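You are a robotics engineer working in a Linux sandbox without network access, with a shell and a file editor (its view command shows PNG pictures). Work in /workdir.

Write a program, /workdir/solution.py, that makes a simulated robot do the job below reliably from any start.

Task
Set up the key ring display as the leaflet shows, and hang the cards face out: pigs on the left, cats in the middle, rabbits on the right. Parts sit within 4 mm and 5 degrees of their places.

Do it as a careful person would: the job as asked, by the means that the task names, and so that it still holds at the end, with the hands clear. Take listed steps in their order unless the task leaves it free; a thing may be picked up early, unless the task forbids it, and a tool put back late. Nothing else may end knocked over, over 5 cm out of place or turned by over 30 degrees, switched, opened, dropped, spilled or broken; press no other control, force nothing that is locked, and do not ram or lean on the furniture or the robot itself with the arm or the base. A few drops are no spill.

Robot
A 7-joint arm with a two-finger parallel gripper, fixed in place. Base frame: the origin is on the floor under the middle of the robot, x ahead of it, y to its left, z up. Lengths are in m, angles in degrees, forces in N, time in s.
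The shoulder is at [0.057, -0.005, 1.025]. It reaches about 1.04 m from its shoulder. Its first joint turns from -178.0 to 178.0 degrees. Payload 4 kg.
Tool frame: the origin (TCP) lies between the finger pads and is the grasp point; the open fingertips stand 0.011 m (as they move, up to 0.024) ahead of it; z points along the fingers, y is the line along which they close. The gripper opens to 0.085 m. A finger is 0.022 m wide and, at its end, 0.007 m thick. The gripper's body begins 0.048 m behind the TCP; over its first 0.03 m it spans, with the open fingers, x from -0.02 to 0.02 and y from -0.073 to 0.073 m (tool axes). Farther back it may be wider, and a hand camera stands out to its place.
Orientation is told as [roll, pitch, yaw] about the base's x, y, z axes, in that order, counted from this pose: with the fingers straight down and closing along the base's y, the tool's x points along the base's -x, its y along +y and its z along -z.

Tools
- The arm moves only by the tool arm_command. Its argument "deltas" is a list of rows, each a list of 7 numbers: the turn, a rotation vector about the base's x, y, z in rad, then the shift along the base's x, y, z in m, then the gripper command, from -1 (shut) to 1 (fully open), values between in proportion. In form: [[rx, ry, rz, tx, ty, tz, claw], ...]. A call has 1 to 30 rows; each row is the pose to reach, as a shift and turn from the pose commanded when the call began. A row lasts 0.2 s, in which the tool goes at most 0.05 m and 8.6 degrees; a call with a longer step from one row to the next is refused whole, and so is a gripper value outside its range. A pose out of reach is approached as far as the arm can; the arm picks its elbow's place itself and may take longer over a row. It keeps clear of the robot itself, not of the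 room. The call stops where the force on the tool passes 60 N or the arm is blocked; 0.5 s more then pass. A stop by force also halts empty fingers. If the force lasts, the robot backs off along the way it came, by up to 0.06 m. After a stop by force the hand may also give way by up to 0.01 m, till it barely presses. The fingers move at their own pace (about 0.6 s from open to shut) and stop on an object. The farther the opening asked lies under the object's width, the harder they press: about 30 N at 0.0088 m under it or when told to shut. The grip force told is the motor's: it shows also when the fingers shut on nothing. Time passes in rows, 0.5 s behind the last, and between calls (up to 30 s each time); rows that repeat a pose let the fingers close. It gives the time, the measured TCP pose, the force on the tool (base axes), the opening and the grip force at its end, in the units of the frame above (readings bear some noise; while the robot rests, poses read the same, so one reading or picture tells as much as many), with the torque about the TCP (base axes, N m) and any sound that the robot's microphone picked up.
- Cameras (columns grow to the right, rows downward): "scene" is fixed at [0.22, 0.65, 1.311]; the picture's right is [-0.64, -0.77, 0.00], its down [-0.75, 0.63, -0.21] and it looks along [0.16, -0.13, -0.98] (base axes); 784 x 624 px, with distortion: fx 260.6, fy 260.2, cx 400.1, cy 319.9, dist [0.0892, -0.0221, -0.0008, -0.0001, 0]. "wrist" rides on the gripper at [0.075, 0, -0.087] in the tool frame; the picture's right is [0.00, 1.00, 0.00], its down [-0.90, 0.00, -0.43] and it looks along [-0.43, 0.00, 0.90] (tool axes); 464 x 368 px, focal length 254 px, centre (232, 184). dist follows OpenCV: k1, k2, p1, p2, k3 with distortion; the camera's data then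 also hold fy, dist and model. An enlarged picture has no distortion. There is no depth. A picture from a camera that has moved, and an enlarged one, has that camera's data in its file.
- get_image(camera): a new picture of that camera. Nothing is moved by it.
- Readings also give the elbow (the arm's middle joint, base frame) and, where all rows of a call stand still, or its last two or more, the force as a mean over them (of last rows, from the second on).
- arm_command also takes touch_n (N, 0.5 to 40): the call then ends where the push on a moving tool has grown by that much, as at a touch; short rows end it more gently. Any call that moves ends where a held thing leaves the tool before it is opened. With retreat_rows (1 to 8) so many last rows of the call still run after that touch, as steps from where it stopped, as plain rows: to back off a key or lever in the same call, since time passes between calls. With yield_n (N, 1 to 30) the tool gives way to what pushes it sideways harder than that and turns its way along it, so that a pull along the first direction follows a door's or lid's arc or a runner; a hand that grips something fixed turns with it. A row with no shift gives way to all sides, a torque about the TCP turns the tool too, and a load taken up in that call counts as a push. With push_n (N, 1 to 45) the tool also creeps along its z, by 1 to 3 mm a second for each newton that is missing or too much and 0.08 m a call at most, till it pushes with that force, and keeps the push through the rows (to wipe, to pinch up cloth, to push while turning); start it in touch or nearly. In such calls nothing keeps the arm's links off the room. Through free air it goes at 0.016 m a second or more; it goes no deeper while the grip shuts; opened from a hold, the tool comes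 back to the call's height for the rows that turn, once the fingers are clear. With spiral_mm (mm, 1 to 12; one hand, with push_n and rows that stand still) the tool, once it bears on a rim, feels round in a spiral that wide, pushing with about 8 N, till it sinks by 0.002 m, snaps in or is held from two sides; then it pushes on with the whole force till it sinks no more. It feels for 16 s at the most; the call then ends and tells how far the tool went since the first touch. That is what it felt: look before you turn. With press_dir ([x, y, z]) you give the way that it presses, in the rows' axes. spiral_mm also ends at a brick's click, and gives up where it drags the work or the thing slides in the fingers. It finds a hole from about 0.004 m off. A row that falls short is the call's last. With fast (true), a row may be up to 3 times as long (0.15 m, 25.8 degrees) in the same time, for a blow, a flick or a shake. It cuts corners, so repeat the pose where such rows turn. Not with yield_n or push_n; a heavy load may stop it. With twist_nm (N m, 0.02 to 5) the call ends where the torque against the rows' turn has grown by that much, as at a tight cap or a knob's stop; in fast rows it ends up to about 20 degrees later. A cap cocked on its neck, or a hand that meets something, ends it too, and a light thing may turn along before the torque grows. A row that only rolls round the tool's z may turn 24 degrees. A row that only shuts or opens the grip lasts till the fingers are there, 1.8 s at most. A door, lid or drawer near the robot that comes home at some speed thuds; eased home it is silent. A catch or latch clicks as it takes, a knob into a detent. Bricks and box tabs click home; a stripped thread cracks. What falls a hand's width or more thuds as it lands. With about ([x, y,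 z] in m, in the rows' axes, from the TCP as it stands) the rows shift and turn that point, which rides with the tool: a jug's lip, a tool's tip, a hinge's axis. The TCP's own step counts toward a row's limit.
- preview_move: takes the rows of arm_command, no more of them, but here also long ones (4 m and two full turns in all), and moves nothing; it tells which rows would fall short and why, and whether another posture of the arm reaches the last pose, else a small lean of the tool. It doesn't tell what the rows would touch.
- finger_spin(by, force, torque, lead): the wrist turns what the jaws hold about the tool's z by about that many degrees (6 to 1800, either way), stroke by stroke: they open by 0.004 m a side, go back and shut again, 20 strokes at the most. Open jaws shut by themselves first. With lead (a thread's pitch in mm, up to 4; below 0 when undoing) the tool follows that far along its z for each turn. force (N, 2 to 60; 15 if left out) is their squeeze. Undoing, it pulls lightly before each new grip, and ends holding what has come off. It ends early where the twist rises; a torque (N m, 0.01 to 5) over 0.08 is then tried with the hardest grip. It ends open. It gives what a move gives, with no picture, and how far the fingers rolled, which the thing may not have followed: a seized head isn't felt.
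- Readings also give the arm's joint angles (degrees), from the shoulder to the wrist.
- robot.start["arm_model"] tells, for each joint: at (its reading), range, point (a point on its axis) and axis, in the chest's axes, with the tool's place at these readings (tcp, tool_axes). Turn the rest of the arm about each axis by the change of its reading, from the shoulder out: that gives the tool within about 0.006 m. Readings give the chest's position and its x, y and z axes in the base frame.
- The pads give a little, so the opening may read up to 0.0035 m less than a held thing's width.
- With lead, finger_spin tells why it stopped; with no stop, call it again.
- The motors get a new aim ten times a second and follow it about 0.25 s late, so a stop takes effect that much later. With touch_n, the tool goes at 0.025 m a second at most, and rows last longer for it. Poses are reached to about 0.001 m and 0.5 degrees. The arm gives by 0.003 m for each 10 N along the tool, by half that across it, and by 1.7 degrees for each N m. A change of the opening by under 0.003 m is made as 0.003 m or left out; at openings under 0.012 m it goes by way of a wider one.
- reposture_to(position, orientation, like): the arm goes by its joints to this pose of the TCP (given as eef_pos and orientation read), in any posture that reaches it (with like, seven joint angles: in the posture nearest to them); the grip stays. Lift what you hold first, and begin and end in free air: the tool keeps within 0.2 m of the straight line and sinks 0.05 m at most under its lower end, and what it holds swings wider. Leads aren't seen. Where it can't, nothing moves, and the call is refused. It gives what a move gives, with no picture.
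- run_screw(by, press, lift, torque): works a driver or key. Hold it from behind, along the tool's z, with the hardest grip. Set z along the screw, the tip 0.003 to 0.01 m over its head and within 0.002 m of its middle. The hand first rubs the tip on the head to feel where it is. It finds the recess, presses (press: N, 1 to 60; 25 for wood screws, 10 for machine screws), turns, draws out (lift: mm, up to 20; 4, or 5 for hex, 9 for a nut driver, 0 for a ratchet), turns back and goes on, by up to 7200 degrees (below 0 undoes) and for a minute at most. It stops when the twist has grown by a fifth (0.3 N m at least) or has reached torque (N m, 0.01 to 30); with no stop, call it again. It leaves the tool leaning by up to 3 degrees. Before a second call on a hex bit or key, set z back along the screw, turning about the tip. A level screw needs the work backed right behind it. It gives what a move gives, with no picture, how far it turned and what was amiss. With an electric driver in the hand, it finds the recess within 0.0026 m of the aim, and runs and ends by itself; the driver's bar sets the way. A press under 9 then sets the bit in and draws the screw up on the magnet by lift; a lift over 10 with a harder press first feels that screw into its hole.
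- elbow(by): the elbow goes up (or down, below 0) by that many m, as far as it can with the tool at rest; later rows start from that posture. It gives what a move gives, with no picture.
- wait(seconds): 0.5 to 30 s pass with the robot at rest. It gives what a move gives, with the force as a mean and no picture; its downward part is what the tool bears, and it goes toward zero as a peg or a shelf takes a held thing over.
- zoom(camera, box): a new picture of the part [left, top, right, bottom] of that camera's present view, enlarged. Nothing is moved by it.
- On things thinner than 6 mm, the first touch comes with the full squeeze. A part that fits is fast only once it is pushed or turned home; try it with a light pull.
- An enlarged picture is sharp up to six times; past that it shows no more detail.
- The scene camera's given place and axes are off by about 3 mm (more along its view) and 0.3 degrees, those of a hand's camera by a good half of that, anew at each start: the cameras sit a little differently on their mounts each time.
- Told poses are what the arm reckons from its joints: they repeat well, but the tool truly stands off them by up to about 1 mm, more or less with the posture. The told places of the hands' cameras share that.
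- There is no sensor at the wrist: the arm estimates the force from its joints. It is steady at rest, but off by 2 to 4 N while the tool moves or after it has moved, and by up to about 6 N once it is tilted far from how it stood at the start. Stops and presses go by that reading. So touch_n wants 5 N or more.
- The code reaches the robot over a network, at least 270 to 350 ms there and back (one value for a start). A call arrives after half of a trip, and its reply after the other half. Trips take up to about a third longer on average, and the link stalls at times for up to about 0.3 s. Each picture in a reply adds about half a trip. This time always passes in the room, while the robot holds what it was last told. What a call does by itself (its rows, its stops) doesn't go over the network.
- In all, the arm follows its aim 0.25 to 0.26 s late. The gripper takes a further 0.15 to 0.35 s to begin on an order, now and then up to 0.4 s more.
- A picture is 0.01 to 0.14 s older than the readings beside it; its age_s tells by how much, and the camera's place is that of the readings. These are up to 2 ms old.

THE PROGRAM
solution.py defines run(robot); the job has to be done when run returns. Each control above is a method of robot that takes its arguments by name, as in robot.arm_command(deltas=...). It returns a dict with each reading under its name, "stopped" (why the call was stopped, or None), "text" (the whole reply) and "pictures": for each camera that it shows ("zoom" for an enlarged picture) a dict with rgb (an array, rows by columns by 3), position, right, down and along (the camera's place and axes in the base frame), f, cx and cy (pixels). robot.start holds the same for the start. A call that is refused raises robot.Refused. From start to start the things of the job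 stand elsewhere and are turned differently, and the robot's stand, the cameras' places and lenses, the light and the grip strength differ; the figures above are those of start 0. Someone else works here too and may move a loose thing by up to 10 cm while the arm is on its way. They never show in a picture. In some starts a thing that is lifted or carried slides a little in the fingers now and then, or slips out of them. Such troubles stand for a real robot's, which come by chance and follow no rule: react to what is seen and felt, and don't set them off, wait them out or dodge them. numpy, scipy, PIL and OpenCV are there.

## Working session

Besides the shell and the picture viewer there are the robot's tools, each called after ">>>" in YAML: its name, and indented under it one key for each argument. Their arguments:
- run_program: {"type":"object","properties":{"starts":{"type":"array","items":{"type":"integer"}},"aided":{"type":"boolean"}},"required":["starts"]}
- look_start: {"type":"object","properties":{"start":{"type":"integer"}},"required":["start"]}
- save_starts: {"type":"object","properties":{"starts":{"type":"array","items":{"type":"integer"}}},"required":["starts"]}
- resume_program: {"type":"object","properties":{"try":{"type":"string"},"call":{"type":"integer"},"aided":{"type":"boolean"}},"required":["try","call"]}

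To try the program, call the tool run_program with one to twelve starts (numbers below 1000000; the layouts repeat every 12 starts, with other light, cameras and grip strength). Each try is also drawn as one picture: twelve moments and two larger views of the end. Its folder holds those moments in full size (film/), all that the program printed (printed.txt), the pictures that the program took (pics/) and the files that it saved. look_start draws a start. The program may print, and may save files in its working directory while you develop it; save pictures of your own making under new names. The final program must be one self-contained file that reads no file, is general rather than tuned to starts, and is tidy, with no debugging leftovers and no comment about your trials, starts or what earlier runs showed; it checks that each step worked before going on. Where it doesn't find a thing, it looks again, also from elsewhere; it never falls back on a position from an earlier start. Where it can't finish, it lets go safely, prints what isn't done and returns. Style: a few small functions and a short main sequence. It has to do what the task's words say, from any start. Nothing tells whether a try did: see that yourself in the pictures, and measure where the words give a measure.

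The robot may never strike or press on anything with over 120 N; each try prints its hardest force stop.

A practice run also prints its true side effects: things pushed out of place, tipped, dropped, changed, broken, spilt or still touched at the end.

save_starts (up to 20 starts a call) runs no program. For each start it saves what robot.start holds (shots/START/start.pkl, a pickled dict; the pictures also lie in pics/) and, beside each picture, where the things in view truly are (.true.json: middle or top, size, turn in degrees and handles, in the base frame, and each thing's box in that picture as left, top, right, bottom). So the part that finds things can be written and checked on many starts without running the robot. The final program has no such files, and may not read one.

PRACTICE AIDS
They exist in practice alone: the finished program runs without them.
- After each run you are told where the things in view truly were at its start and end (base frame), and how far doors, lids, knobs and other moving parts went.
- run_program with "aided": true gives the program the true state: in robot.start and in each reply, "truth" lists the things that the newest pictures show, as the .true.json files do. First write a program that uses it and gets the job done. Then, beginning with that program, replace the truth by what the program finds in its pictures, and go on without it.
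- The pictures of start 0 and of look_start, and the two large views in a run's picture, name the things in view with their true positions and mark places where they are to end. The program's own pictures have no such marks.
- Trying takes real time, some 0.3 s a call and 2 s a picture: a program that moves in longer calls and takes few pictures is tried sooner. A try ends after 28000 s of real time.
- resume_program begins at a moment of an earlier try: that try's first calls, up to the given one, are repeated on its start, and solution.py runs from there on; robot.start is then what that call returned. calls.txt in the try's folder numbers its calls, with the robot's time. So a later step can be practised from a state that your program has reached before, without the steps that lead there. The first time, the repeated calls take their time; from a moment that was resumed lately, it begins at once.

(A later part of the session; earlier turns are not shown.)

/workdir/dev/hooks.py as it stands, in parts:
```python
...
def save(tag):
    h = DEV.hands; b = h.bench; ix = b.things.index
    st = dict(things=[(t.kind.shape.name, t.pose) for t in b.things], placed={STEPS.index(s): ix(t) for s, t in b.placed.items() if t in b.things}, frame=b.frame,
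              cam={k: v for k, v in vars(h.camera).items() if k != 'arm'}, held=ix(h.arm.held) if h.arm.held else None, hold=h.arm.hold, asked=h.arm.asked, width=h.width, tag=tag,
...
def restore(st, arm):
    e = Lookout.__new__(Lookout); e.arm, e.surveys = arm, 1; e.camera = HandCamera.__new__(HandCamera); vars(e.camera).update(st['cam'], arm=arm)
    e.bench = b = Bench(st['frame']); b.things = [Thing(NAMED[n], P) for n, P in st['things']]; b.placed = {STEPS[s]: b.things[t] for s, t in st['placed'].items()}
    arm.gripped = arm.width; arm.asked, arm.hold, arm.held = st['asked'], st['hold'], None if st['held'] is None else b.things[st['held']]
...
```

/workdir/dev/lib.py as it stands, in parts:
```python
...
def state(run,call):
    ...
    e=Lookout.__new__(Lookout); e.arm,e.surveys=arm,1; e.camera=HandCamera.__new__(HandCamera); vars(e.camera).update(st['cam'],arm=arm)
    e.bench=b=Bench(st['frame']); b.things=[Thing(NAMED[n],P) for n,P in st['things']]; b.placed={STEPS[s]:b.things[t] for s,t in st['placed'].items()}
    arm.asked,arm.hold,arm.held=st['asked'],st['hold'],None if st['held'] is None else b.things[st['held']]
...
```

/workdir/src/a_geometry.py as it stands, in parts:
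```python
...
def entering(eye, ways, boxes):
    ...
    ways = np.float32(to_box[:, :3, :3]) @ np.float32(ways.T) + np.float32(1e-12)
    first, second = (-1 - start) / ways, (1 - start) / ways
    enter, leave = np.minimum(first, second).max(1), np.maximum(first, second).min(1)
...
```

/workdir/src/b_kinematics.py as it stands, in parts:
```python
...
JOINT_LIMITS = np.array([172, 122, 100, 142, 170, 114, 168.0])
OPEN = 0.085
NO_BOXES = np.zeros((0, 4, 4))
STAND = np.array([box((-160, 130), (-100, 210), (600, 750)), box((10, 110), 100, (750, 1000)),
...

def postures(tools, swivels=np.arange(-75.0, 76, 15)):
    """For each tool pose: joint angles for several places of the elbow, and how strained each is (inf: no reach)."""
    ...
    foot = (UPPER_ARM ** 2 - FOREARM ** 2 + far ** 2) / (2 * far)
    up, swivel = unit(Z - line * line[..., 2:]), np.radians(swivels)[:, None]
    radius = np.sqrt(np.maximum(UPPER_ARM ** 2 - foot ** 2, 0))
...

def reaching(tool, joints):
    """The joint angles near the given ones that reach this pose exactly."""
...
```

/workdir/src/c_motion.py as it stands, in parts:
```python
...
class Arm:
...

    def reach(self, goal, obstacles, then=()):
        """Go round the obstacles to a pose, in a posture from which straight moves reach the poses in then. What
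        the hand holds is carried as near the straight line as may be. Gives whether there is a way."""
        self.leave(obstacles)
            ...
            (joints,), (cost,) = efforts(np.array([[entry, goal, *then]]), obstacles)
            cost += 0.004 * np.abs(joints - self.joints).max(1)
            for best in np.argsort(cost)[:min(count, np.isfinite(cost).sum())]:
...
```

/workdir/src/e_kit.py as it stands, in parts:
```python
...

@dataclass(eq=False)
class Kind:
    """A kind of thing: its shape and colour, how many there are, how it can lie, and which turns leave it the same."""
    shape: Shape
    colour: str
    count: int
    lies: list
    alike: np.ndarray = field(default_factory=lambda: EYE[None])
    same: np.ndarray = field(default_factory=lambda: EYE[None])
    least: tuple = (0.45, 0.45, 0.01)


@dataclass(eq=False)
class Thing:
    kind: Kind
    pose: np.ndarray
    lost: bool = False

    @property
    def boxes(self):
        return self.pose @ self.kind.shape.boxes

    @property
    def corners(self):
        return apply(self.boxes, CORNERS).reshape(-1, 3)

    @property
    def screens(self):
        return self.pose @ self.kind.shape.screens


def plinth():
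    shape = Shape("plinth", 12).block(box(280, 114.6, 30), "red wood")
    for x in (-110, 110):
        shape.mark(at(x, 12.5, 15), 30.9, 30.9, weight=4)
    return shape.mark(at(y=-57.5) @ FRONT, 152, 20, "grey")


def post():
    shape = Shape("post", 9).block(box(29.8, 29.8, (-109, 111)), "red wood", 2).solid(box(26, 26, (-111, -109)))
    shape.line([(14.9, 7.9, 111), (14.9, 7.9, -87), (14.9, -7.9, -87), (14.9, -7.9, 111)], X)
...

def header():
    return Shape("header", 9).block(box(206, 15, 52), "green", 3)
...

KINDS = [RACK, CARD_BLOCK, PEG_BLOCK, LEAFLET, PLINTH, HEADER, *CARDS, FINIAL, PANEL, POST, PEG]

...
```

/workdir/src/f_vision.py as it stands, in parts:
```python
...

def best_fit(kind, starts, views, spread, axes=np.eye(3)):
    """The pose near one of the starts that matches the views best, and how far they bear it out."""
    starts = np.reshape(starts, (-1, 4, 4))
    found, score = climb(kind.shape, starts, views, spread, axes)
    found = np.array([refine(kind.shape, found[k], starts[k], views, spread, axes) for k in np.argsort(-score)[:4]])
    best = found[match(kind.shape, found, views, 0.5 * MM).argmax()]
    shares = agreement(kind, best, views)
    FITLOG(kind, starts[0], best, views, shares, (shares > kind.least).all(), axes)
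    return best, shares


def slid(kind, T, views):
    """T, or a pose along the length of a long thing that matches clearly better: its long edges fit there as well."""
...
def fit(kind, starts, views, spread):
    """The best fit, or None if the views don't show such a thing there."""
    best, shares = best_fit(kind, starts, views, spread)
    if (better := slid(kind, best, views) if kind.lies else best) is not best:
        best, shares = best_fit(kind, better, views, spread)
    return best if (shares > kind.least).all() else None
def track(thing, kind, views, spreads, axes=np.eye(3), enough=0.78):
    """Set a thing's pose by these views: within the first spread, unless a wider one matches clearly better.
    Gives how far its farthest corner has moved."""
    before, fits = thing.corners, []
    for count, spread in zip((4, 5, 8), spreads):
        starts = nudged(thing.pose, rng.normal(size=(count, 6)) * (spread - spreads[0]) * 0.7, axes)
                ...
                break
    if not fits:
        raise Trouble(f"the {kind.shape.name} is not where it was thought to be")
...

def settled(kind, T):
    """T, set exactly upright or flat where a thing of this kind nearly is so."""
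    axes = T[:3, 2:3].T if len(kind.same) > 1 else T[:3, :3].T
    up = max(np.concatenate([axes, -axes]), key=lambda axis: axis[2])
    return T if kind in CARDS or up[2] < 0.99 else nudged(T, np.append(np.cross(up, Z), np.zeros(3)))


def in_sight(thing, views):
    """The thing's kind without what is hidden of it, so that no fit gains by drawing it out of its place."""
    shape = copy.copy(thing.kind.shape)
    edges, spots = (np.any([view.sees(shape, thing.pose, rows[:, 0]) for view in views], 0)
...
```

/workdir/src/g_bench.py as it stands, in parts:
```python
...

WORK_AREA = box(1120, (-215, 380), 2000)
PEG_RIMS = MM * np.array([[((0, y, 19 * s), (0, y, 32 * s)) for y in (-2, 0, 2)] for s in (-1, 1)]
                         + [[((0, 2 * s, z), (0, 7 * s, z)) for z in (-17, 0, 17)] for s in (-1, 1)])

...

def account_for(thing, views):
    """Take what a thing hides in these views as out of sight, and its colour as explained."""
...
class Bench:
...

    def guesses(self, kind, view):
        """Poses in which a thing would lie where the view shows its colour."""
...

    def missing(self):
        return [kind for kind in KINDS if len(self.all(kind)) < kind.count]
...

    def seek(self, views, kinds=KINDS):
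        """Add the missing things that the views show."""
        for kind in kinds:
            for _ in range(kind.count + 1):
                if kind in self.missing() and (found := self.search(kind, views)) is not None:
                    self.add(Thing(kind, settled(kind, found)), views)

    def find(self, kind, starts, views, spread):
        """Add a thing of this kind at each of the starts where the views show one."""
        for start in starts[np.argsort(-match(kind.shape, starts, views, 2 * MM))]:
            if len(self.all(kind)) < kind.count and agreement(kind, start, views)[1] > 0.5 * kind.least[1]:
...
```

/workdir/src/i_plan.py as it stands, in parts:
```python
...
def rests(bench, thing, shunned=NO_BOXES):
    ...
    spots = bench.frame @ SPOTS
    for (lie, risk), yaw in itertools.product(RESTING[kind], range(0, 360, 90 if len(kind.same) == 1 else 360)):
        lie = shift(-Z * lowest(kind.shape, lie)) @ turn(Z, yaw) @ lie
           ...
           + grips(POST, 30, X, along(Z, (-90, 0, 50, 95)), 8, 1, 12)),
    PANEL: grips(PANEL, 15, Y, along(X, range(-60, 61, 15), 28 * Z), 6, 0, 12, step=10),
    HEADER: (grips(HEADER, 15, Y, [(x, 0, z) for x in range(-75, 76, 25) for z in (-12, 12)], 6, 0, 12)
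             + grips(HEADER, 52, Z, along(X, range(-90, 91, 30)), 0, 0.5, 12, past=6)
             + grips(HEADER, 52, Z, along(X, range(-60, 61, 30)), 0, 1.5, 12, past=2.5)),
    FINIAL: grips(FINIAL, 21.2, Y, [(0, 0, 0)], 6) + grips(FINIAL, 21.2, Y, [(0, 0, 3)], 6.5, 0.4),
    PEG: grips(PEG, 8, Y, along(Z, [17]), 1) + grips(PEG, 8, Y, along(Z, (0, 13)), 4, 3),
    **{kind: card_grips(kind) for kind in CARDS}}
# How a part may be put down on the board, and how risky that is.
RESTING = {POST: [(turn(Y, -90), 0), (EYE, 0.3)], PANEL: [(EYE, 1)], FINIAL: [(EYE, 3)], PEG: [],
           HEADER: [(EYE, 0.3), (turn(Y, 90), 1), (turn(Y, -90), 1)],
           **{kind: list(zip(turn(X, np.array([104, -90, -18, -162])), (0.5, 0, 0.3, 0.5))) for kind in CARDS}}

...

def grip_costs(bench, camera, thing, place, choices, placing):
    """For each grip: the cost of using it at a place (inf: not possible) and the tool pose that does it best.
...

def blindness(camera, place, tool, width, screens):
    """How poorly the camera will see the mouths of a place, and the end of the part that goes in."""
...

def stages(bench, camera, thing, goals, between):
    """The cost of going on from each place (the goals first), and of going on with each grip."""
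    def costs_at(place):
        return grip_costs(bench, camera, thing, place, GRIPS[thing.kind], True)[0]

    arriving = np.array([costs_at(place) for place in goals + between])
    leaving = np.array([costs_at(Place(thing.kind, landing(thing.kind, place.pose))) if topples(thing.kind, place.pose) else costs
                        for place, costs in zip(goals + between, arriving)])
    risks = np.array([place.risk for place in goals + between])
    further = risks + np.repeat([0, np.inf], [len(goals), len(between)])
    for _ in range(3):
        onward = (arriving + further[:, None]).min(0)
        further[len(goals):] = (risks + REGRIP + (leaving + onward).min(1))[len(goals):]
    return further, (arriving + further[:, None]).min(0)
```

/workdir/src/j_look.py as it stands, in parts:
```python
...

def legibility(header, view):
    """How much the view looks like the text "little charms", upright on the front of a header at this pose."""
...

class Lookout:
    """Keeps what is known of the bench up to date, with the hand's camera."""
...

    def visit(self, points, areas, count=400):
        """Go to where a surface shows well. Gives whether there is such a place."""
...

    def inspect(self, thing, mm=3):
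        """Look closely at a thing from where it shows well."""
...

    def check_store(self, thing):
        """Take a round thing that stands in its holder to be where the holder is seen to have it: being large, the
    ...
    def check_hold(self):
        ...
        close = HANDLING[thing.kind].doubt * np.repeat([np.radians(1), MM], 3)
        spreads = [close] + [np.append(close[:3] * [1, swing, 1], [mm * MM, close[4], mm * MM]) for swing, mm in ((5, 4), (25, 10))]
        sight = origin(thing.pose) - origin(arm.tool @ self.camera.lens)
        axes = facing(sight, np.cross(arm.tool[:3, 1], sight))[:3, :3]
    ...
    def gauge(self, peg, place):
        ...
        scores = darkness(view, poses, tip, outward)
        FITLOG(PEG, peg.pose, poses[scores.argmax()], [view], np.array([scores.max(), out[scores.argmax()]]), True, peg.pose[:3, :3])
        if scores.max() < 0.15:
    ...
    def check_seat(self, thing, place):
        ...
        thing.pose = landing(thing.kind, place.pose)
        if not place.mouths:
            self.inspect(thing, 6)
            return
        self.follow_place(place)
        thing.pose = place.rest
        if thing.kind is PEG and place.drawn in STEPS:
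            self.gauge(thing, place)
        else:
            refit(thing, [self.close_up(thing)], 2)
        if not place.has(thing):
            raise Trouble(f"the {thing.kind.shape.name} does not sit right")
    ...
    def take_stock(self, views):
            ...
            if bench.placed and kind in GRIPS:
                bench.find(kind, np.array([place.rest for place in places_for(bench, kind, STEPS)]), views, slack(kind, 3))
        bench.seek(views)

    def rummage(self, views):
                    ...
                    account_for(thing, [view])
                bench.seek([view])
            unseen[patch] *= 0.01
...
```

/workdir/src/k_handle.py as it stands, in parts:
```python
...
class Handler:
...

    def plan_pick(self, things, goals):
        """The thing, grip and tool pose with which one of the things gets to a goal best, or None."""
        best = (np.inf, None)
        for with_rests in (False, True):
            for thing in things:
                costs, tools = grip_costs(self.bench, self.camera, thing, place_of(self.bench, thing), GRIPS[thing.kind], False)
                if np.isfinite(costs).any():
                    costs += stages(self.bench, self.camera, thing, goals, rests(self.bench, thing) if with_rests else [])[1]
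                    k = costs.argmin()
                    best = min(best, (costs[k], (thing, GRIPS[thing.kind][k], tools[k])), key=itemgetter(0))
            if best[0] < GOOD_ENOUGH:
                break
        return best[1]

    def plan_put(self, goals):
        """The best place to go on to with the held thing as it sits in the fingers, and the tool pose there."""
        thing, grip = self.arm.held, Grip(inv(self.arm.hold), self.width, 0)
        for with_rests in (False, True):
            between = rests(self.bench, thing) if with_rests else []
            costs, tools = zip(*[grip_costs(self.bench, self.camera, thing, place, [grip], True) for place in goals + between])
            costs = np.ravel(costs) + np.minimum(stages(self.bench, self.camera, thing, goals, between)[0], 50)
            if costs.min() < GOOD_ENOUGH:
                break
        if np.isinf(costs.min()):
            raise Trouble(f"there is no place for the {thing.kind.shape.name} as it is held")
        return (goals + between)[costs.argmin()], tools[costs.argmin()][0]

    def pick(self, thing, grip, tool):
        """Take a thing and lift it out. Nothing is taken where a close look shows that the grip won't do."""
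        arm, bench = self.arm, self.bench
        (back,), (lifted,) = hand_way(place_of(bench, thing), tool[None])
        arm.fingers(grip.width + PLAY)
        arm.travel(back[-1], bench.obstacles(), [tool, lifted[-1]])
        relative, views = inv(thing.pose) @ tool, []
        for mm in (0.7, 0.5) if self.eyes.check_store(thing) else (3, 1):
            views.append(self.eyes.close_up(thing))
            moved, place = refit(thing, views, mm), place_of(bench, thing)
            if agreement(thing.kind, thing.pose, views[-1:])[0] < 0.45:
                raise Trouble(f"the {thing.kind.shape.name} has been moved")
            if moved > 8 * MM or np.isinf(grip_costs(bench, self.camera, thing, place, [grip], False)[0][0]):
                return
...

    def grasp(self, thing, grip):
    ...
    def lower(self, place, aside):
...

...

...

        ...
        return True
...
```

```bash
cd /workdir; cp -r src tmp/src_058; cat > tmp/e1.py <<'E'
import sys; sys.path.insert(0,'dev')
from sub import *
cut('f','def best_fit','def slid','''def best_fit(kind, starts, views, spread, axes=np.eye(3)):
    """The pose near one of the starts that matches the views best, and how far they bear it out. A single pose
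    is only drawn onto the nearest edges."""
    found, score = climb(kind.shape, starts, views, spread, axes) if len(starts) > 1 else (starts, np.zeros(1))
    found = np.array([refine(kind.shape, found[k], starts[k], views, spread, axes) for k in np.argsort(-score)[:4]])
    best = found[match(kind.shape, found, views, 0.5 * MM).argmax() if len(starts) > 1 else 0]
    shares = agreement(kind, best, views)
    FITLOG(kind, starts[0], best, views, shares, (shares > kind.least).all(), axes)
    return best, shares


''')
sub('f','''    best, shares = best_fit(kind, starts, views, spread)
    if (better''','''    best, shares = best_fit(kind, np.array(starts), views, spread)
    if (better''')
sub('f','best_fit(kind, better, views, spread)','best_fit(kind, np.array([better] * 2), views, spread)')
cut('f','    for count, spread in zip((4, 5, 8), spreads):','    if not fits:','''    for count, spread in zip((1, 4, 5, 8), (spreads[0], *spreads)):
        starts = nudged(thing.pose, rng.normal(size=(count, 6)) * (spread - spreads[0]) * 0.7, axes)
        found, (edges, colour, _) = best_fit(kind, starts, views, spread, axes)
        if edges > min(kind.least[0], 0.42) and colour > kind.least[1] - 0.38:
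            fits.append((edges - 0.12 * (spread is not spreads[0]), found))
        if fits and max(fits, key=itemgetter(0))[0] > (enough if count > 1 else 0.8):
            break
''')
cut('f','def settled','def in_sight','''def settled(kind, T):
    """T, set exactly upright or flat where that moves no part of a thing of this kind by much."""
    axes = T[:3, 2:3].T if len(kind.same) > 1 else T[:3, :3].T
    up = max(np.concatenate([axes, -axes]), key=lambda axis: axis[2])
    flat = nudged(T, np.append(np.cross(up, Z), np.zeros(3)))
    moved = norm(Thing(kind, flat).corners - Thing(kind, T).corners, axis=1).max()
    return T if kind in CARDS or moved > 3.5 * MM else flat


''')

# bench
cut('g','    def guesses','    def missing','''    def bears(self, thing):
        """Whether a thing could stay as it is: in its place, or on something, and not sunk into anything."""
        room = clearance(thing.boxes[None], np.concatenate([self.ground(), self.boxes(thing)]))[0]
        return abs(room) < 4 * MM or bool(place_of(self, thing).mouths)

    def guesses(self, kind, view, tilt):
        """Poses in which a thing would lie, give or take some degrees of tilt, where the view shows its colour."""
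        def reach(rays, height):
            return view.eye + rays * ((height - view.eye[2]) / rays[:, 2])[:, None]

        rays = np.concatenate([patches(view, kind.colour, join, lambda rays: self.holds(reach(rays, self.frame[2, 3])))
                               for join in (7, 55)])
        tilts = turn(X, rng.standard_t(3, len(rays)) * tilt) @ turn(Y, rng.standard_t(3, len(rays)) * tilt / 2)
        poses = turn(Z, rng.uniform(0, 360, len(rays))) @ tilts @ rng.choice(kind.lies, len(rays))
        heights = view.eye[2] + rays[:, 2] * np.minimum(entering(view.eye, rays, self.floor()), 2)
        poses[:, :3, 3] = reach(rays, heights - lowest(kind.shape, poses))
        return poses

    def search(self, kind, views, tilt=FLUSH, hints=NO_BOXES):
        """Look all over the views for one more thing of a kind."""
        poses = self.homes(kind) if kind is LEAFLET else np.concatenate([self.guesses(kind, view, tilt) for view in views])
        if not len(poses):
            return None

        def bonus(poses):
            return 3 * len(views) * standing_out(poses, views) if kind is PEG else 0

        poses = np.concatenate([hints, best_few(poses, match(kind.shape, poses, views, 4 * MM) + bonus(poses), 10)])
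        poses, scores = climb(kind.shape, poses, views, leeway(tilt, 10, 10, 4 + tilt / 4))
        poses = best_few(poses, scores + bonus(poses), max(8 // len(kind.alike), 1) if tilt > FLUSH else 1)
        found = fit(kind, products(poses, kind.alike, [EYE] * (1 + (len(kind.alike) == 1))), views, leeway(tilt / 2, 3, 3, 2))
        return None if found is None or kind is PEG and standing_out(found[None], views)[0] < 0.15 else settled(kind, found)

''')
sub('g','''WORK_AREA = box(1120, (-215, 380), 2000)
''','''WORK_AREA = box(1120, (-215, 380), 2000)
FLUSH, LEANING = 0.7, 12
''')
cut('g','    def seek','    def find','''    def seek(self, views, kinds=KINDS):
        """Add the missing things that the views show, flush on what bears them or else leaning. Gives those things."""
        count = len(self.things)
        for kind in kinds:
            for tilt in tilts(kind) * kind.count:
                if kind in self.missing() and (found := self.search(kind, views, tilt)) is not None:
                    self.add(Thing(kind, found), views)
        return self.things[count:]

''')
sub('g','''def account_for''','''def tilts(kind):
    """The degrees of tilt with which a kind of thing is looked for, in turn."""
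    return [LEANING] * 2 if kind in CARDS else [FLUSH, FLUSH if kind in (LEAFLET, PLINTH, *PACKING) else LEANING]


def account_for''')

# look
cut('j','    def visit','    def inspect','''    def visit(self, points, areas, unlike=(), count=400):
        """Go to where a surface shows well, from another side than in any views given. Gives whether there is such a place."""
        ways = unit(unit(rng.normal(size=(count, 3)) * [1, 1, 0]) - Z * np.tan(rng.uniform(0.5, 1.5, (count, 1))))
        distances = np.maximum(1.3 * np.ptp(points, axis=0).max(), 0.17) + rng.uniform(0, 0.12, (count, 1))
        tools = self.camera.aimed(points.mean(0), ways, distances, rng.normal(size=(count, 3)))
        for view in unlike:
            tools = tools[unit(origin(tools @ self.camera.lens) - points.mean(0)) @ unit(view.eye - points.mean(0)) < 0.85]
        return any(self.arm.reach(tool, self.obstacles()) for tool in self.best_views(tools, points, areas, 0.03)[:5])

    def examine(self, thing):
        """Look for a thing anew in close views from two sides, however it may lie. Where it isn't there after all,
        it is struck off. Gives whether it is kept."""
        bench, kind, views = self.bench, thing.kind, []
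        for _ in range(2):
            if self.visit(*surface_of(thing), views):
                views.append(self.close_up(thing, np.concatenate(thing.corners + CORNERS[:, None] * 0.015)))
        found = [Thing(kind, T) for tilt in tilts(kind) if views and (T := bench.search(kind, views, tilt, thing.pose[None])) is not None]
        bench.things.remove(thing)
        found = [other for other in found if bench.bears(other)] if views else [thing]
        if found:
            thing.pose = max(found, key=lambda other: agreement(kind, other.pose, views)[0]).pose
            bench.things.append(thing)
        return bool(found)

    def gather(self, views):
        """Add the missing things that the views show and a close look bears out."""
        for _ in range(3):
            if all([self.examine(thing) for thing in self.bench.seek(views) if thing.kind in GRIPS]):
                break

''')
sub('j','''views, slack(kind, 3))
        bench.seek(views)''','''views, slack(kind, 3))
        self.gather(views)''')
sub('j','bench.seek([view])','self.gather([view])')
sub('j','''        spreads = [close] + [np.append(close[:3] * [1, swing, 1], [mm * MM, close[4], mm * MM]) for swing, mm in ((5, 4), (25, 10))]
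''','''        spreads = [close, np.append(close[:3] * [1, 5, 1], [4 * MM, close[4], 4 * MM]), np.radians([3, 10, 3, 0.6, 0.06, 0.6])]
''')
sub('j','np.radians([3, 10, 3, 0.6, 0.06, 0.6])','np.array([0.05, 0.17, 0.05, 0.01, MM, 0.01])')
sub('j','''        if thing.kind is PEG and place.drawn in STEPS:
            self.gauge(thing, place)
        else:
            refit(thing, [self.close_up(thing)], 2)
        if not place.has(thing):''','''        if thing.kind is PEG and place.drawn in STEPS:
            self.gauge(thing, place)
            return
        refit(thing, [self.close_up(thing)], 2)
        if not place.has(thing):''')
sub('j','''        if not place.mouths:
            self.inspect(thing, 6)
            return
''','''        if not place.mouths:
            if not self.examine(thing):
                raise Trouble(f"the {thing.kind.shape.name} has not stayed where it was put")
            return
''')
E
python tmp/e1.py; grep -n "inspect\|best_fit" src/*.py | grep -v "def "; cat tmp/t2.py; sed -n 75,104p src/a_geometry.py
```

```text
src/f_vision.py:243:    best, shares = best_fit(kind, np.array(starts), views, spread)
src/f_vision.py:245:        best, shares = best_fit(kind, np.array([better] * 2), views, spread)
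src/f_vision.py:255:        found, (edges, colour, _) = best_fit(kind, starts, views, spread, axes)
src/k_handle.py:220:                    self.eyes.inspect(things[0])
src/l_job.py:57:    eyes.inspect(plinth, 8)
exec(open('/workdir/dev/lib.py').read())
h=state('054_start22',734); b=h.bench; b.things=[t for t in b.things if not (t.kind is PEG and t not in b.placed.values())]
V=wides('054_start22',h,736,760); print(len(V),[k.shape.name for k in b.missing()])
t=time.time(); h.eyes.take_stock(V); print(time.time()-t,[k.shape.name for k in b.missing()],[bf(b,t.pose) for t in b.all(PEG) if t not in b.placed.values()])
P=b.floor_points(); n=sum(v.project(EYE[None],P)[2][0] for v in V); print(len(P),np.bincount(n))
FakeArm.reach=lambda s,tool,o: print('visit',bf(b,tool))
b.things.remove(b.all(PEG)[-1]); t=time.time(); h.eyes.rummage(V); print(time.time()-t)
def apply(T, points):
    return points @ np.swapaxes(T[..., :3, :3], -1, -2) + T[..., None, :3, 3]


def products(*families):
    """All products of one pose from each family."""
    T = EYE[None]
    for family in families:
        T = (T[:, None] @ np.reshape(family, (1, -1, 4, 4))).reshape(-1, 4, 4)
    return T


def nudged(T, step, axes=np.eye(3)):
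    """T turned about its own origin by step[:3] and shifted by step[3:], both along the given axes."""
    return pose(spin(step[..., :3] @ axes.T) @ T[..., :3, :3], origin(T) + step[..., 3:] @ axes.T)


def step_between(A, B):
    """The step that nudges A onto B."""
    turned = B[..., :3, :3] @ np.swapaxes(A[..., :3, :3], -1, -2)
    vectors = Rotation.from_matrix(turned.reshape(-1, 3, 3)).as_rotvec().reshape(turned.shape[:-1])
    return np.concatenate([vectors, np.broadcast_to(origin(B) - origin(A), vectors.shape)], -1)


def apart(A, B):
    """Distance (m) and angle (degrees) between poses."""
    step = step_between(A, B)
    return norm(step[..., 3:], axis=-1), np.degrees(norm(step[..., :3], axis=-1))
```

```bash
cd /workdir; cat > tmp/e2.py <<'E'
import sys; sys.path.insert(0,'dev')
from sub import *
cut('f','def best_fit','    found = np.array([refine','''def best_fit(kind, starts, views, spread, axes=np.eye(3), searching=True):
    """The pose near one of the starts that matches the views best, and how far they bear it out."""
    starts = np.reshape(starts, (-1, 4, 4))
    found, score = climb(kind.shape, starts, views, spread, axes) if searching else (starts, np.zeros(len(starts)))
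''')
sub('f','.argmax() if len(starts) > 1 else 0]','.argmax()]')
sub('f','best_fit(kind, np.array(starts), views, spread)','best_fit(kind, starts, views, spread)')
sub('f','best_fit(kind, np.array([better] * 2), views, spread)','best_fit(kind, better, views, spread)')
sub('f','best_fit(kind, starts, views, spread, axes)\n        if edges','best_fit(kind, starts, views, spread, axes, count > 1)\n        if edges')
sub('f','''within the first spread, unless a wider one matches clearly better.
    Gives how far''','''on the nearest edges, or within the first spread, unless a wider one
    matches clearly better. Gives how far''')
sub('g',', [EYE] * (1 + (len(kind.alike) == 1)))',')')
sub('g','self.add(Thing(kind, found), views)','self.add(Thing(kind, found, kind in MARKS), views)')
sub('g','''                    self.add(Thing(kind, settled(kind, found)), views)''','''                    self.add(Thing(kind, settled(kind, found), kind is HEADER), views)''')
sub('e','''class Thing:
    kind: Kind
    pose: np.ndarray
''','''class Thing:
    """A thing at a pose. It is doubtful till its marks have shown which way round it is."""
    kind: Kind
    pose: np.ndarray
    doubtful: bool = False
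''')
cut('e','def post():','def header','''def post_top():
    shape = Shape("post", 9).line([(14.9, 7.9, 111), (6.2, 7.9, 111), (6.2, -7.9, 111), (14.9, -7.9, 111)], Z, weight=3)
    return shape.mark(at(-4.5, 0, 111), 8.7, 8.7, round=True, weight=3)


def post():
    shape = post_top().block(box(29.8, 29.8, (-109, 111)), "red wood", 2).solid(box(26, 26, (-111, -109)))
    shape.line([(14.9, 7.9, 111), (14.9, 7.9, -87), (14.9, -7.9, -87), (14.9, -7.9, 111)], X)
    return shape.line([(14.9, 7.9, -87), (14.9, -7.9, -87)], X, weight=5)


def with_holes(shape):
    for x in COLUMNS:
        shape.mark(at(x, -7.5, 28) @ FRONT, 8.7, 8.9, "dark", round=True, weight=3)
    return shape


def panel():
    return with_holes(Shape("panel", 10).block(box(206, 15, 84), "pale wood", 3))


''')
E
python tmp/e2.py; sed -n 1,72p src/d_shapes.py
```

```text
# ---------------------------------------------------------------- shapes

class Shape:
    """What a thing looks like and the room it takes, built up from pieces given in mm."""

    def __init__(self, name, grain):
        self.name, self.grain = name, grain * MM
        self.edges = np.zeros((0, 4, 3))    # middle, extent, normals of the faces on its two sides
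        self.rounded = np.zeros(0, bool)    # such an edge shows only on the outline
        self.spots = np.zeros((0, 2, 3))    # middle, normal times area
        self.colours = np.zeros(0, "U12")
        self.boxes = self.screens = NO_BOXES

    def edge(self, first, last, left, right, rounded=False, weight=1):
        count = int(np.ceil(norm(last - first) / self.grain))
        step = (last - first) / count
        rows = [[first + (i + 0.5) * step, weight * step, left, right] for i in range(count)]
        self.edges, self.rounded = np.concatenate([self.edges, rows]), np.append(self.rounded, [rounded] * count)

    def paint(self, middles, areas, colour):
        self.spots = np.concatenate([self.spots, np.stack(np.broadcast_arrays(middles, areas), 1)])
        self.colours = np.append(self.colours, [colour] * len(middles))

    def face(self, middle, u, v, colour, weight=1):
        """Paint the rectangle middle +- u +- v, which faces along u x v."""
        counts = [int(np.ceil(norm(side) / self.grain)) for side in (u, v)]
        grid = np.array(list(itertools.product(*[(2 * np.arange(n) + 1) / n - 1 for n in counts])))
        self.paint(middle + grid @ np.array([u, v]), 4 * weight * np.cross(u, v) / len(grid), colour)

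    def solid(self, *boxes, screen=True):
        self.boxes = np.concatenate([self.boxes, boxes])
        return self.screened(*boxes) if screen else self

    def screened(self, *boxes):
        self.screens = np.concatenate([self.screens, boxes])
        return self

    def bare(self, region):
        """Take the paint off within a box."""
        kept = np.abs(apply(inv(region), self.spots[:, 0])).max(1) > 1
        self.spots, self.colours = self.spots[kept], self.colours[kept]
        return self

    def block(self, body, colour, ends=1):
        """A box, whose short edges count ends times."""
        middle, sides = origin(body), body[:3, :3].T
        for u, v, w in (np.roll(sides, k, 0) for k in range(3)):
            for s, t in itertools.product((-1, 1), repeat=2):
                self.edge(middle + s * v + t * w - u, middle + s * v + t * w + u, unit(s * v), unit(t * w),
                          weight=ends if norm(u) < 0.016 else 1)
            for s in (-1, 1):
                self.face(middle + s * w, s * u, v, colour)
        return self.solid(body)

    def line(self, points, normal, weight=1):
        points = np.array(points) * MM
        for first, last in zip(points, points[1:]):
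            self.edge(first, last, normal, normal, weight=weight)
        return self

    def mark(self, place, width, height, colour=None, round=False, weight=1):
        """An outline in the xy plane of place, such as a label or the rim of a hole, and the colour within it."""
        angles = np.radians(np.arange(0, 361, 22.5) if round else np.arange(45, 406, 90))
        rim = np.stack([width * np.cos(angles), height * np.sin(angles), 0 * angles], 1) * (0.51 if round else 0.7071)
        self.line(apply(place, rim * MM) / MM, place[:3, 2], weight)
        if colour:
            self.bare(place @ box(width, height, 1))
            half = MM * (0.35 if round else 0.5)
            self.face(origin(place), place[:3, 0] * width * half, place[:3, 1] * height * half, colour, weight)
        return self

    def turned(self, profile, colour, rounded=False):
```

```bash
cd /workdir; cat > tmp/e3.py <<'E'
import sys; sys.path.insert(0,'dev')
from sub import *
sub('e','''KINDS = [RACK''','''# The side of a part whose marks tell which way round it is, and their outlines.
MARKS = {POST: (Z, post_top()), PANEL: (-Y, with_holes(Shape("panel", 10))), HEADER: (-Y, None)}
KINDS = [RACK''')
sub('j','''def legibility(header, view):''','''def lettering(header, view):''')
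sub('j','''class Lookout:''','''def legibility(kind, T, view):
    """How clearly the view shows the marks of a part at this pose: 0 where they would be out of sight."""
    if kind is HEADER:
        return lettering(T, view)
    *_, share, strength, length = edge_misses(MARKS[kind][1], T, view, 0.6 * MM)
    return length @ (strength * np.exp(-share ** 2) - 0.3) / (length.sum() + 30)


class Lookout:''')
cut('j','    def inspect','    def check_store','''    def sight(self, thing, views, mm):
        """Add a close view of a thing from here to the views, and set its pose by them. Gives how far it has moved."""
        views.append(self.close_up(thing))
        try:
            moved = refit(thing, views, mm)
            if agreement(thing.kind, thing.pose, views[-1:])[0] < 0.45 or not self.bench.bears(thing):
                raise Trouble(f"the {thing.kind.shape.name} has been moved")
            return moved
        except Trouble:
            thing.lost = True
            raise

    def inspect(self, thing, mm):
        """Look closely at a thing from where it shows well."""
        self.visit(*surface_of(thing))
        self.sight(thing, [], mm)

    def read(self, thing):
        """Look at the two sides of a part that may bear its marks till they show, to tell which way round it is."""
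        kind, views, (points, areas) = thing.kind, [], surface_of(thing, 999)
        normal = thing.pose[:3, :3] @ MARKS[kind][0]
        for side in sorted((normal, -normal), key=lambda side: side @ (origin(thing.pose) - SHOULDER)):
            on_side = unit(areas) @ side > 0.9
            if thing.doubtful and self.visit(points[on_side], areas[on_side]):
                self.sight(thing, views, 3)
                scores = np.array([[legibility(kind, T, view) for view in views] for T in thing.pose @ kind.alike])
                best = scores.sum(1).argmax()
                thing.pose, thing.doubtful = thing.pose @ kind.alike[best], scores[best, -1] < 0.3

''')
sub('j','''            if not self.examine(thing):
                raise Trouble(f"the {thing.kind.shape.name} has not stayed where it was put")
''','''            self.inspect(thing, 6)
''')

# ---- postures
sub('b','''def reaching(''','''def swing(joints, others):
    """How wide the hand swings between postures: widest where the wrist flips over."""
    return np.abs(joints - others) @ [0, 0, 0.003, 0, 0.004, 0.01, 0.001]


def reaching(''')
sub('c','''    def reach(self, goal, obstacles, then=()):
        """Go round the obstacles to a pose, in a posture from which straight moves reach the poses in then. What
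        the hand holds is carried as near the straight line as may be. Gives whether there is a way."""''','''    def reach(self, goal, obstacles, then=(), like=None):
        """Go round the obstacles to a pose, in a posture from which straight moves reach the poses in then, and
        like the one given. What the hand holds is carried near the straight line. Gives whether there is a way."""''')
sub('c','cost += 0.004 * np.abs(joints - self.joints).max(1)','cost += swing(joints, self.joints if like is None else like)')
sub('c','''then=()):
        if not self.reach(goal, obstacles, then):''','''then=(), like=None):
        if not self.reach(goal, obstacles, then, like):''')

cut('i','def grip_costs','def blindness','''@dataclass
class Options:
    """For each grip, its tool poses at a place; for each of those, the arm's postures and their costs (inf: not possible)."""
    tools: np.ndarray
    joints: np.ndarray
    costs: np.ndarray

    def best(self, near=None):
        """For each grip the least cost, and its tool pose and posture. Swinging from the postures near costs too."""
        costs = self.costs + (0 if near is None else swing(self.joints, np.reshape(near, (-1, 1, 1, 7))))
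        pick = np.arange(len(costs)), *np.unravel_index(costs.reshape(len(costs), -1).argmin(1), costs.shape[1:])
        return costs[pick], self.tools[pick[:2]], self.joints[pick]


def hand_costs(bench, thing, place, tools, widths, placing):
    """How near the hand comes to other things with these tool poses at a place, as a cost (inf: it doesn't fit)."""
    sunk = min(clearance(place.pose @ place.kind.shape.boxes[None], bench.ground())[0], 0)
    ground, others = np.concatenate([shift(Z * sunk) @ bench.ground(), bench.frame @ WALLS, STAND]), bench.boxes(thing)
    fall = landing(place.kind, place.pose, np.linspace([0], [1], 7)) if placing and topples(place.kind, place.pose) else NO_BOXES
    around, cost = np.concatenate([others, products(fall, place.kind.shape.boxes)]), np.zeros(len(tools))
    for width in np.unique(widths):
        these = np.flatnonzero(widths == width)
        back, lifted = hand_way(place, tools[these])
        for poses, opening, boxes, least in ((back[:, :1], width, ground, -1.2 * MM), (back, width + PLAY, around, 0.8 * MM),
                                             (lifted, width, others, 2 * MM), (back[:, :1], width + PLAY, ground, -1.2 * MM)):
            left = np.isfinite(cost[these])
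            bodies = poses[left][:, :, None] @ hand_boxes(opening)
            room = clearance(bodies.reshape(-1, poses.shape[1] * bodies.shape[2], 4, 4), boxes, 6 * MM)
            cost[these[left]] += np.where(room < least, np.inf, (6 * MM - room) * (80 if boxes is ground else 150))
    return cost


def options(bench, camera, thing, place, choices, placing):
    """The ways of using each grip at a place. At the end of the reach a board may be taken with a lean of the
    hand, which it follows as the fingers close."""
    leans = np.array([0.0, -8, 8] if place.kind in (PANEL, HEADER) and not placing else [0.0])
    tools = products(place.pose, place.kind.same)[None, :, None] @ np.array([grip.pose for grip in choices])[:, None, None]
    tools = (tools @ at(z=10) @ turn(X, leans) @ at(z=-10)).reshape(-1, 4, 4)
    widths, cost = np.repeat([[grip.width, grip.flaw / 2] for grip in choices], len(tools) // len(choices), 0).T
    cost += np.resize((10 if place.mouths else 2) * (leans != 0), len(cost))
    these = np.flatnonzero((norm(origin(tools @ shift(-HAND * Z)) - SHOULDER, axis=1) < 0.731) & (tools[:, 2, 2] < 0.1))
    cost[these] += hand_costs(bench, thing, place, tools[these], widths[these], placing)
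    these = these[np.isfinite(cost[these])]
    for failure in bench.failures * bool(len(these)):
        distance, angle = apart(tools[these], failure)
        cost[these] += 1.5 * (distance < 0.015) * (angle < 18)
    joints, strain = np.zeros((len(tools), 2 * len(SWIVELS), 7)), np.full((len(tools), 2 * len(SWIVELS)), np.inf)
    if len(these):
        ends = np.concatenate([way[:, [-1, 0]] for way in hand_way(place, tools[these])], 1)
        joints[these], strain[these] = efforts(ends, bench.obstacles(thing))
    if placing and place.mouths:
        screens = bench.boxes(thing, part="screens")
        for k in np.flatnonzero(np.isfinite(strain).any(1)):
            cost[k] += blindness(camera, place, tools[k], widths[k], screens)
    return Options(*(table.reshape(len(choices), -1, *table.shape[1:]) for table in (tools, joints, cost[:, None] + strain)))


''')
cut('i','def stages',None,'''def stages(bench, camera, thing, goals, between):
    """The cost of going on from each place (the goals first); and for each grip that of going on with it, and the
    arm's posture at the next place."""
    def best_at(place):
        return options(bench, camera, thing, place, GRIPS[thing.kind], True).best()[::2]

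    arriving, postures = map(np.array, zip(*[best_at(place) for place in goals + between]))
    leaving = np.array([best_at(Place(thing.kind, landing(thing.kind, place.pose)))[0] if topples(thing.kind, place.pose) else costs
                        for place, costs in zip(goals + between, arriving)])
    risks = np.array([place.risk for place in goals + between])
    further = risks + np.repeat([0, np.inf], [len(goals), len(between)])
    for _ in range(3):
        onward = (arriving + further[:, None]).min(0)
        further[len(goals):] = (risks + REGRIP + (leaving + onward).min(1))[len(goals):]
    onward = arriving + further[:, None]
    return further, onward.min(0), postures[onward.argmin(0), np.arange(onward.shape[1])]
''')
sub('b','def postures(tools, swivels=np.arange(-75.0, 76, 15)):','def postures(tools):')
sub('b','np.radians(swivels)','np.radians(SWIVELS)')
sub('b','OPEN = 0.085\n','SWIVELS = np.arange(-75.0, 76, 15)\nOPEN = 0.085\n')

# ---- grips and rests
sub('i','''    PANEL: grips(PANEL, 15, Y, along(X, range(-60, 61, 15), 28 * Z), 6, 0, 12, step=10),
''','''    PANEL: (grips(PANEL, 15, Y, along(X, range(-60, 61, 15), 28 * Z), 6, 0, 12, step=10)
            + grips(PANEL, 84, Z, along(X, range(-60, 61, 30)), 0, 4, 12, past=5)),
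''')
sub('i','''    FINIAL: grips(FINIAL, 21.2, Y, [(0, 0, 0)], 6) + grips(FINIAL, 21.2, Y, [(0, 0, 3)], 6.5, 0.4),
    PEG: grips(PEG, 8, Y, along(Z, [17]), 1) + grips(PEG, 8, Y, along(Z, (0, 13)), 4, 3),
''','''    FINIAL: (grips(FINIAL, 21.2, Y, [(0, 0, 0)], 6) + grips(FINIAL, 21.2, Y, [(0, 0, 3)], 6.5, 0.4)
             + grips(FINIAL, 35.2, Z, along(X, (-5, 0, 5), -3.4 * Z), 7, 4, step=360)),
    PEG: (grips(PEG, 8, Y, along(Z, [17]), 1) + grips(PEG, 8, Y, along(Z, (0, 13)), 4, 3)
          + grips(PEG, 50, Z, along(X, (-8, 0, 8)), 3.5, 6, step=360)),
''')
sub('i','''RESTING = {POST: [(turn(Y, -90), 0), (EYE, 0.3)], PANEL: [(EYE, 1)], FINIAL: [(EYE, 3)], PEG: [],
           HEADER: [(EYE, 0.3), (turn(Y, 90), 1), (turn(Y, -90), 1)],
''','''RESTING = {POST: [(turn(Y, -90), 0), (EYE, 0.3)], FINIAL: [(FINIAL.lies[1], 1.5)], PEG: [(FRONT, 1.5)],
           PANEL: [(EYE, 1), (turn(Y, 90), 2), (turn(Y, -90), 2)], HEADER: [(EYE, 0.3), (turn(Y, 90), 1), (turn(Y, -90), 1)],
''')
sub('i','range(0, 360, 90 if len(kind.same) == 1 else 360)','range(0, 360, 90)')

cut('k','    def plan_pick','    def grasp','''    def plan_pick(self, things, goals):
        """The thing, grip, tool pose and posture with which one of the things gets to a goal best, or None."""
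        best = (np.inf, None)
        for with_rests in (False, True):
            for thing in things:
                ways = options(self.bench, self.camera, thing, place_of(self.bench, thing), GRIPS[thing.kind], False)
                if ways.costs.min() < best[0]:
                    _, onward, postures = stages(self.bench, self.camera, thing, goals, rests(self.bench, thing) if with_rests else [])
                    costs, tools, joints = ways.best(postures)
                    k = (costs + onward).argmin()
                    best = min(best, (costs[k] + onward[k], (thing, GRIPS[thing.kind][k], tools[k], joints[k])), key=itemgetter(0))
            if best[0] < GOOD_ENOUGH:
                break
        return best[1]

    def plan_put(self, goals):
        """The best place to go on to with the held thing as it sits in the fingers, and the tool pose there.
        A doubtful thing does not go into the display."""
        thing, grip = self.arm.held, Grip(inv(self.arm.hold), self.width, 0)
        for with_rests in (False, True):
            between = rests(self.bench, thing) if with_rests else []
            costs, tools, _ = zip(*[options(self.bench, self.camera, thing, place, [grip], True).best(self.arm.joints)
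                                    for place in goals + between])
            costs = np.ravel(costs) + np.minimum(stages(self.bench, self.camera, thing, goals, between)[0], 50)
            costs[0] += np.inf if thing.doubtful and goals[0].drawn in STEPS else 0
            if costs.min() < GOOD_ENOUGH:
                break
        if np.isinf(costs.min()):
            raise Trouble(f"there is no place for the {thing.kind.shape.name} as it is held")
        return (goals + between)[costs.argmin()], tools[costs.argmin()][0]

    def pick(self, thing, grip, tool, posture):
        """Take a thing and lift it out. Nothing is taken where a close look shows that the grip won't do."""
        arm, bench = self.arm, self.bench
        (back,), (lifted,) = hand_way(place_of(bench, thing), tool[None])
        arm.fingers(grip.width + PLAY)
        arm.travel(back[-1], bench.obstacles(), [tool, lifted[-1]], posture)
        relative, views = inv(thing.pose) @ tool, []
        for mm in (0.7, 0.5) if self.eyes.check_store(thing) else (3, 1):
            if self.eyes.sight(thing, views, mm) > 8 * MM:
                return
            place, planned, tool = place_of(bench, thing), tool, thing.pose @ relative
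            if np.isinf(hand_costs(bench, thing, place, tool[None], [grip.width], False)[0]):
                bench.failures.append(planned)
                return
            tool = shift(-Z * min(self.misses.get(thing, 0), 3) * 0.6 * MM) @ tool
            arm.go(tool @ at(z=-28))
        if grip.width + PLAY > OPEN:
            tool = self.scoop(tool, grip)
        if not (arm.feel(tool, tool[:3, 2], 4 * MM) or apart(arm.tool, tool)[0] < 3 * MM) or not self.grasp(thing, grip):
            self.misses[thing] = self.misses.get(thing, 0) + 1
            self.withdraw(thing.kind)
            raise Trouble(f"the {thing.kind.shape.name} could not be taken")
        if arm.line(shift(place.out * (place.depth + HANDLING[thing.kind].lift * MM)) @ arm.tool, 8 * MM):
            raise Trouble(f"the {thing.kind.shape.name} did not come out")
        self.eyes.check_hold()

    def scoop(self, tool, grip):
        """Get the fingers round a thing that is nearly as wide as they open: lean the hand so that one finger
        goes down first, push the thing flush with it, and let the other down. Gives the tool pose for the grip then."""
        side, rise = np.sign(tool[2, 1] + 1e-9), np.sign(grip.pose[1, 2]) * tool @ inv(grip.pose) @ np.append(-Y, 0)
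        tip = at(y=-side * OPEN / 2 / MM, z=fingertip(OPEN) / MM)
        poses = [shift(up * MM * rise[:3]) @ tool @ tip @ at(y=side * over) @ turn(X, -side * lean) @ inv(tip)
                 for up, over, lean in ((20, -3, 7), (7, -3, 7), (7, 2.5, 7), (7, 4, 0), (0, 4.3, 0))]
        self.arm.go(poses[0])
        self.arm.follow(np.concatenate([straight(A, B, 2 * MM, 1) for A, B in zip(poses, poses[1:])]), touch_n=10)
        return poses[-1]

''')
sub('k','''        costs, tools = grip_costs(self.bench, self.camera, peg, place, GRIPS[PEG], True)
''','''        costs, tools, _ = options(self.bench, self.camera, peg, place, GRIPS[PEG], True).best()
''')
sub('k','''                if things[0].kind is HEADER:
                    self.eyes.inspect(things[0])
''','''                for thing in things:
                    if thing.doubtful:
                        self.eyes.read(thing)
''')
sub('k','with self.trying(*plan[::2]):','with self.trying(plan[0], plan[2]):')
sub('k','''        if self.gives_way(place, stood):
            self.wiggle(place)
            return not self.gives_way(place, stood)
        return True''','''        if self.on_rim(place, stood):
            self.wiggle(place)
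            return not self.on_rim(place, stood)
        return True''')
sub('k','''    def gives_way(self, place, stood):
''','''    def on_rim(self, place, stood):
        """Whether the held peg has stayed out of its hole, and pushed the display from where it stood."""
''')
sub('k','''        return (stood - origin(place.pose)) @ place.out > 1.1 * MM''','''        return (stood - origin(place.pose)) @ place.out > 1.1 * MM or self.short_of(place) > 9.2 * MM''')
sub('k','if place.mouths else 0.015)','if place.mouths else 0.03)')
sub('k','for miss in np.array([0, 1.3, -1.3, 0.3, 2.6, -2.6]) * MM:','for miss in np.array([0, 1.3, -1.3, 0.3, 2.6, -2.6] if place.mouths else [0]) * MM:')
cut('k','    def loaded_pegs','    def reseat','')
cut('k','    def firm_pegs','        second =','''    def firm_pegs(self):
        """Push home the pegs that two looks show to be well out: one that has just been seen so, and those under
        cards, which creep out while the display is leant on."""
        placed = self.bench.placed
        suspects = [step for step in placed if step.kind is PEG and apart(placed[step].pose, located(self.bench, step).rest)[0] > LOOSE]
        first = self.eyes.looseness(suspects + [step.mouths[0][0] for step in placed if step.kind in CARDS])
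''')
sub('l','''    refit(plinth, [eyes.close_up(plinth)], 3)
    if apart''','''    eyes.sight(plinth, [], 3)
    if apart''')
E
python tmp/e3.py; grep -n "grip_costs" src/*.py dev/*.py tmp/r.py; sed -i 's/(t.kind.shape.name, t.pose) for t in b.things/(t.kind.shape.name, t.pose, t.doubtful) for t in b.things/; s/\[Thing(NAMED\[n\], P) for n, P in st/[Thing(NAMED[n], *P) for n, *P in st/' dev/hooks.py; sed -i 's/b.things=\[Thing(NAMED\[n\],P) for n,P in st/b.things=[Thing(NAMED[n],*P) for n,*P in st/' dev/lib.py
```

```text
(no output)
```

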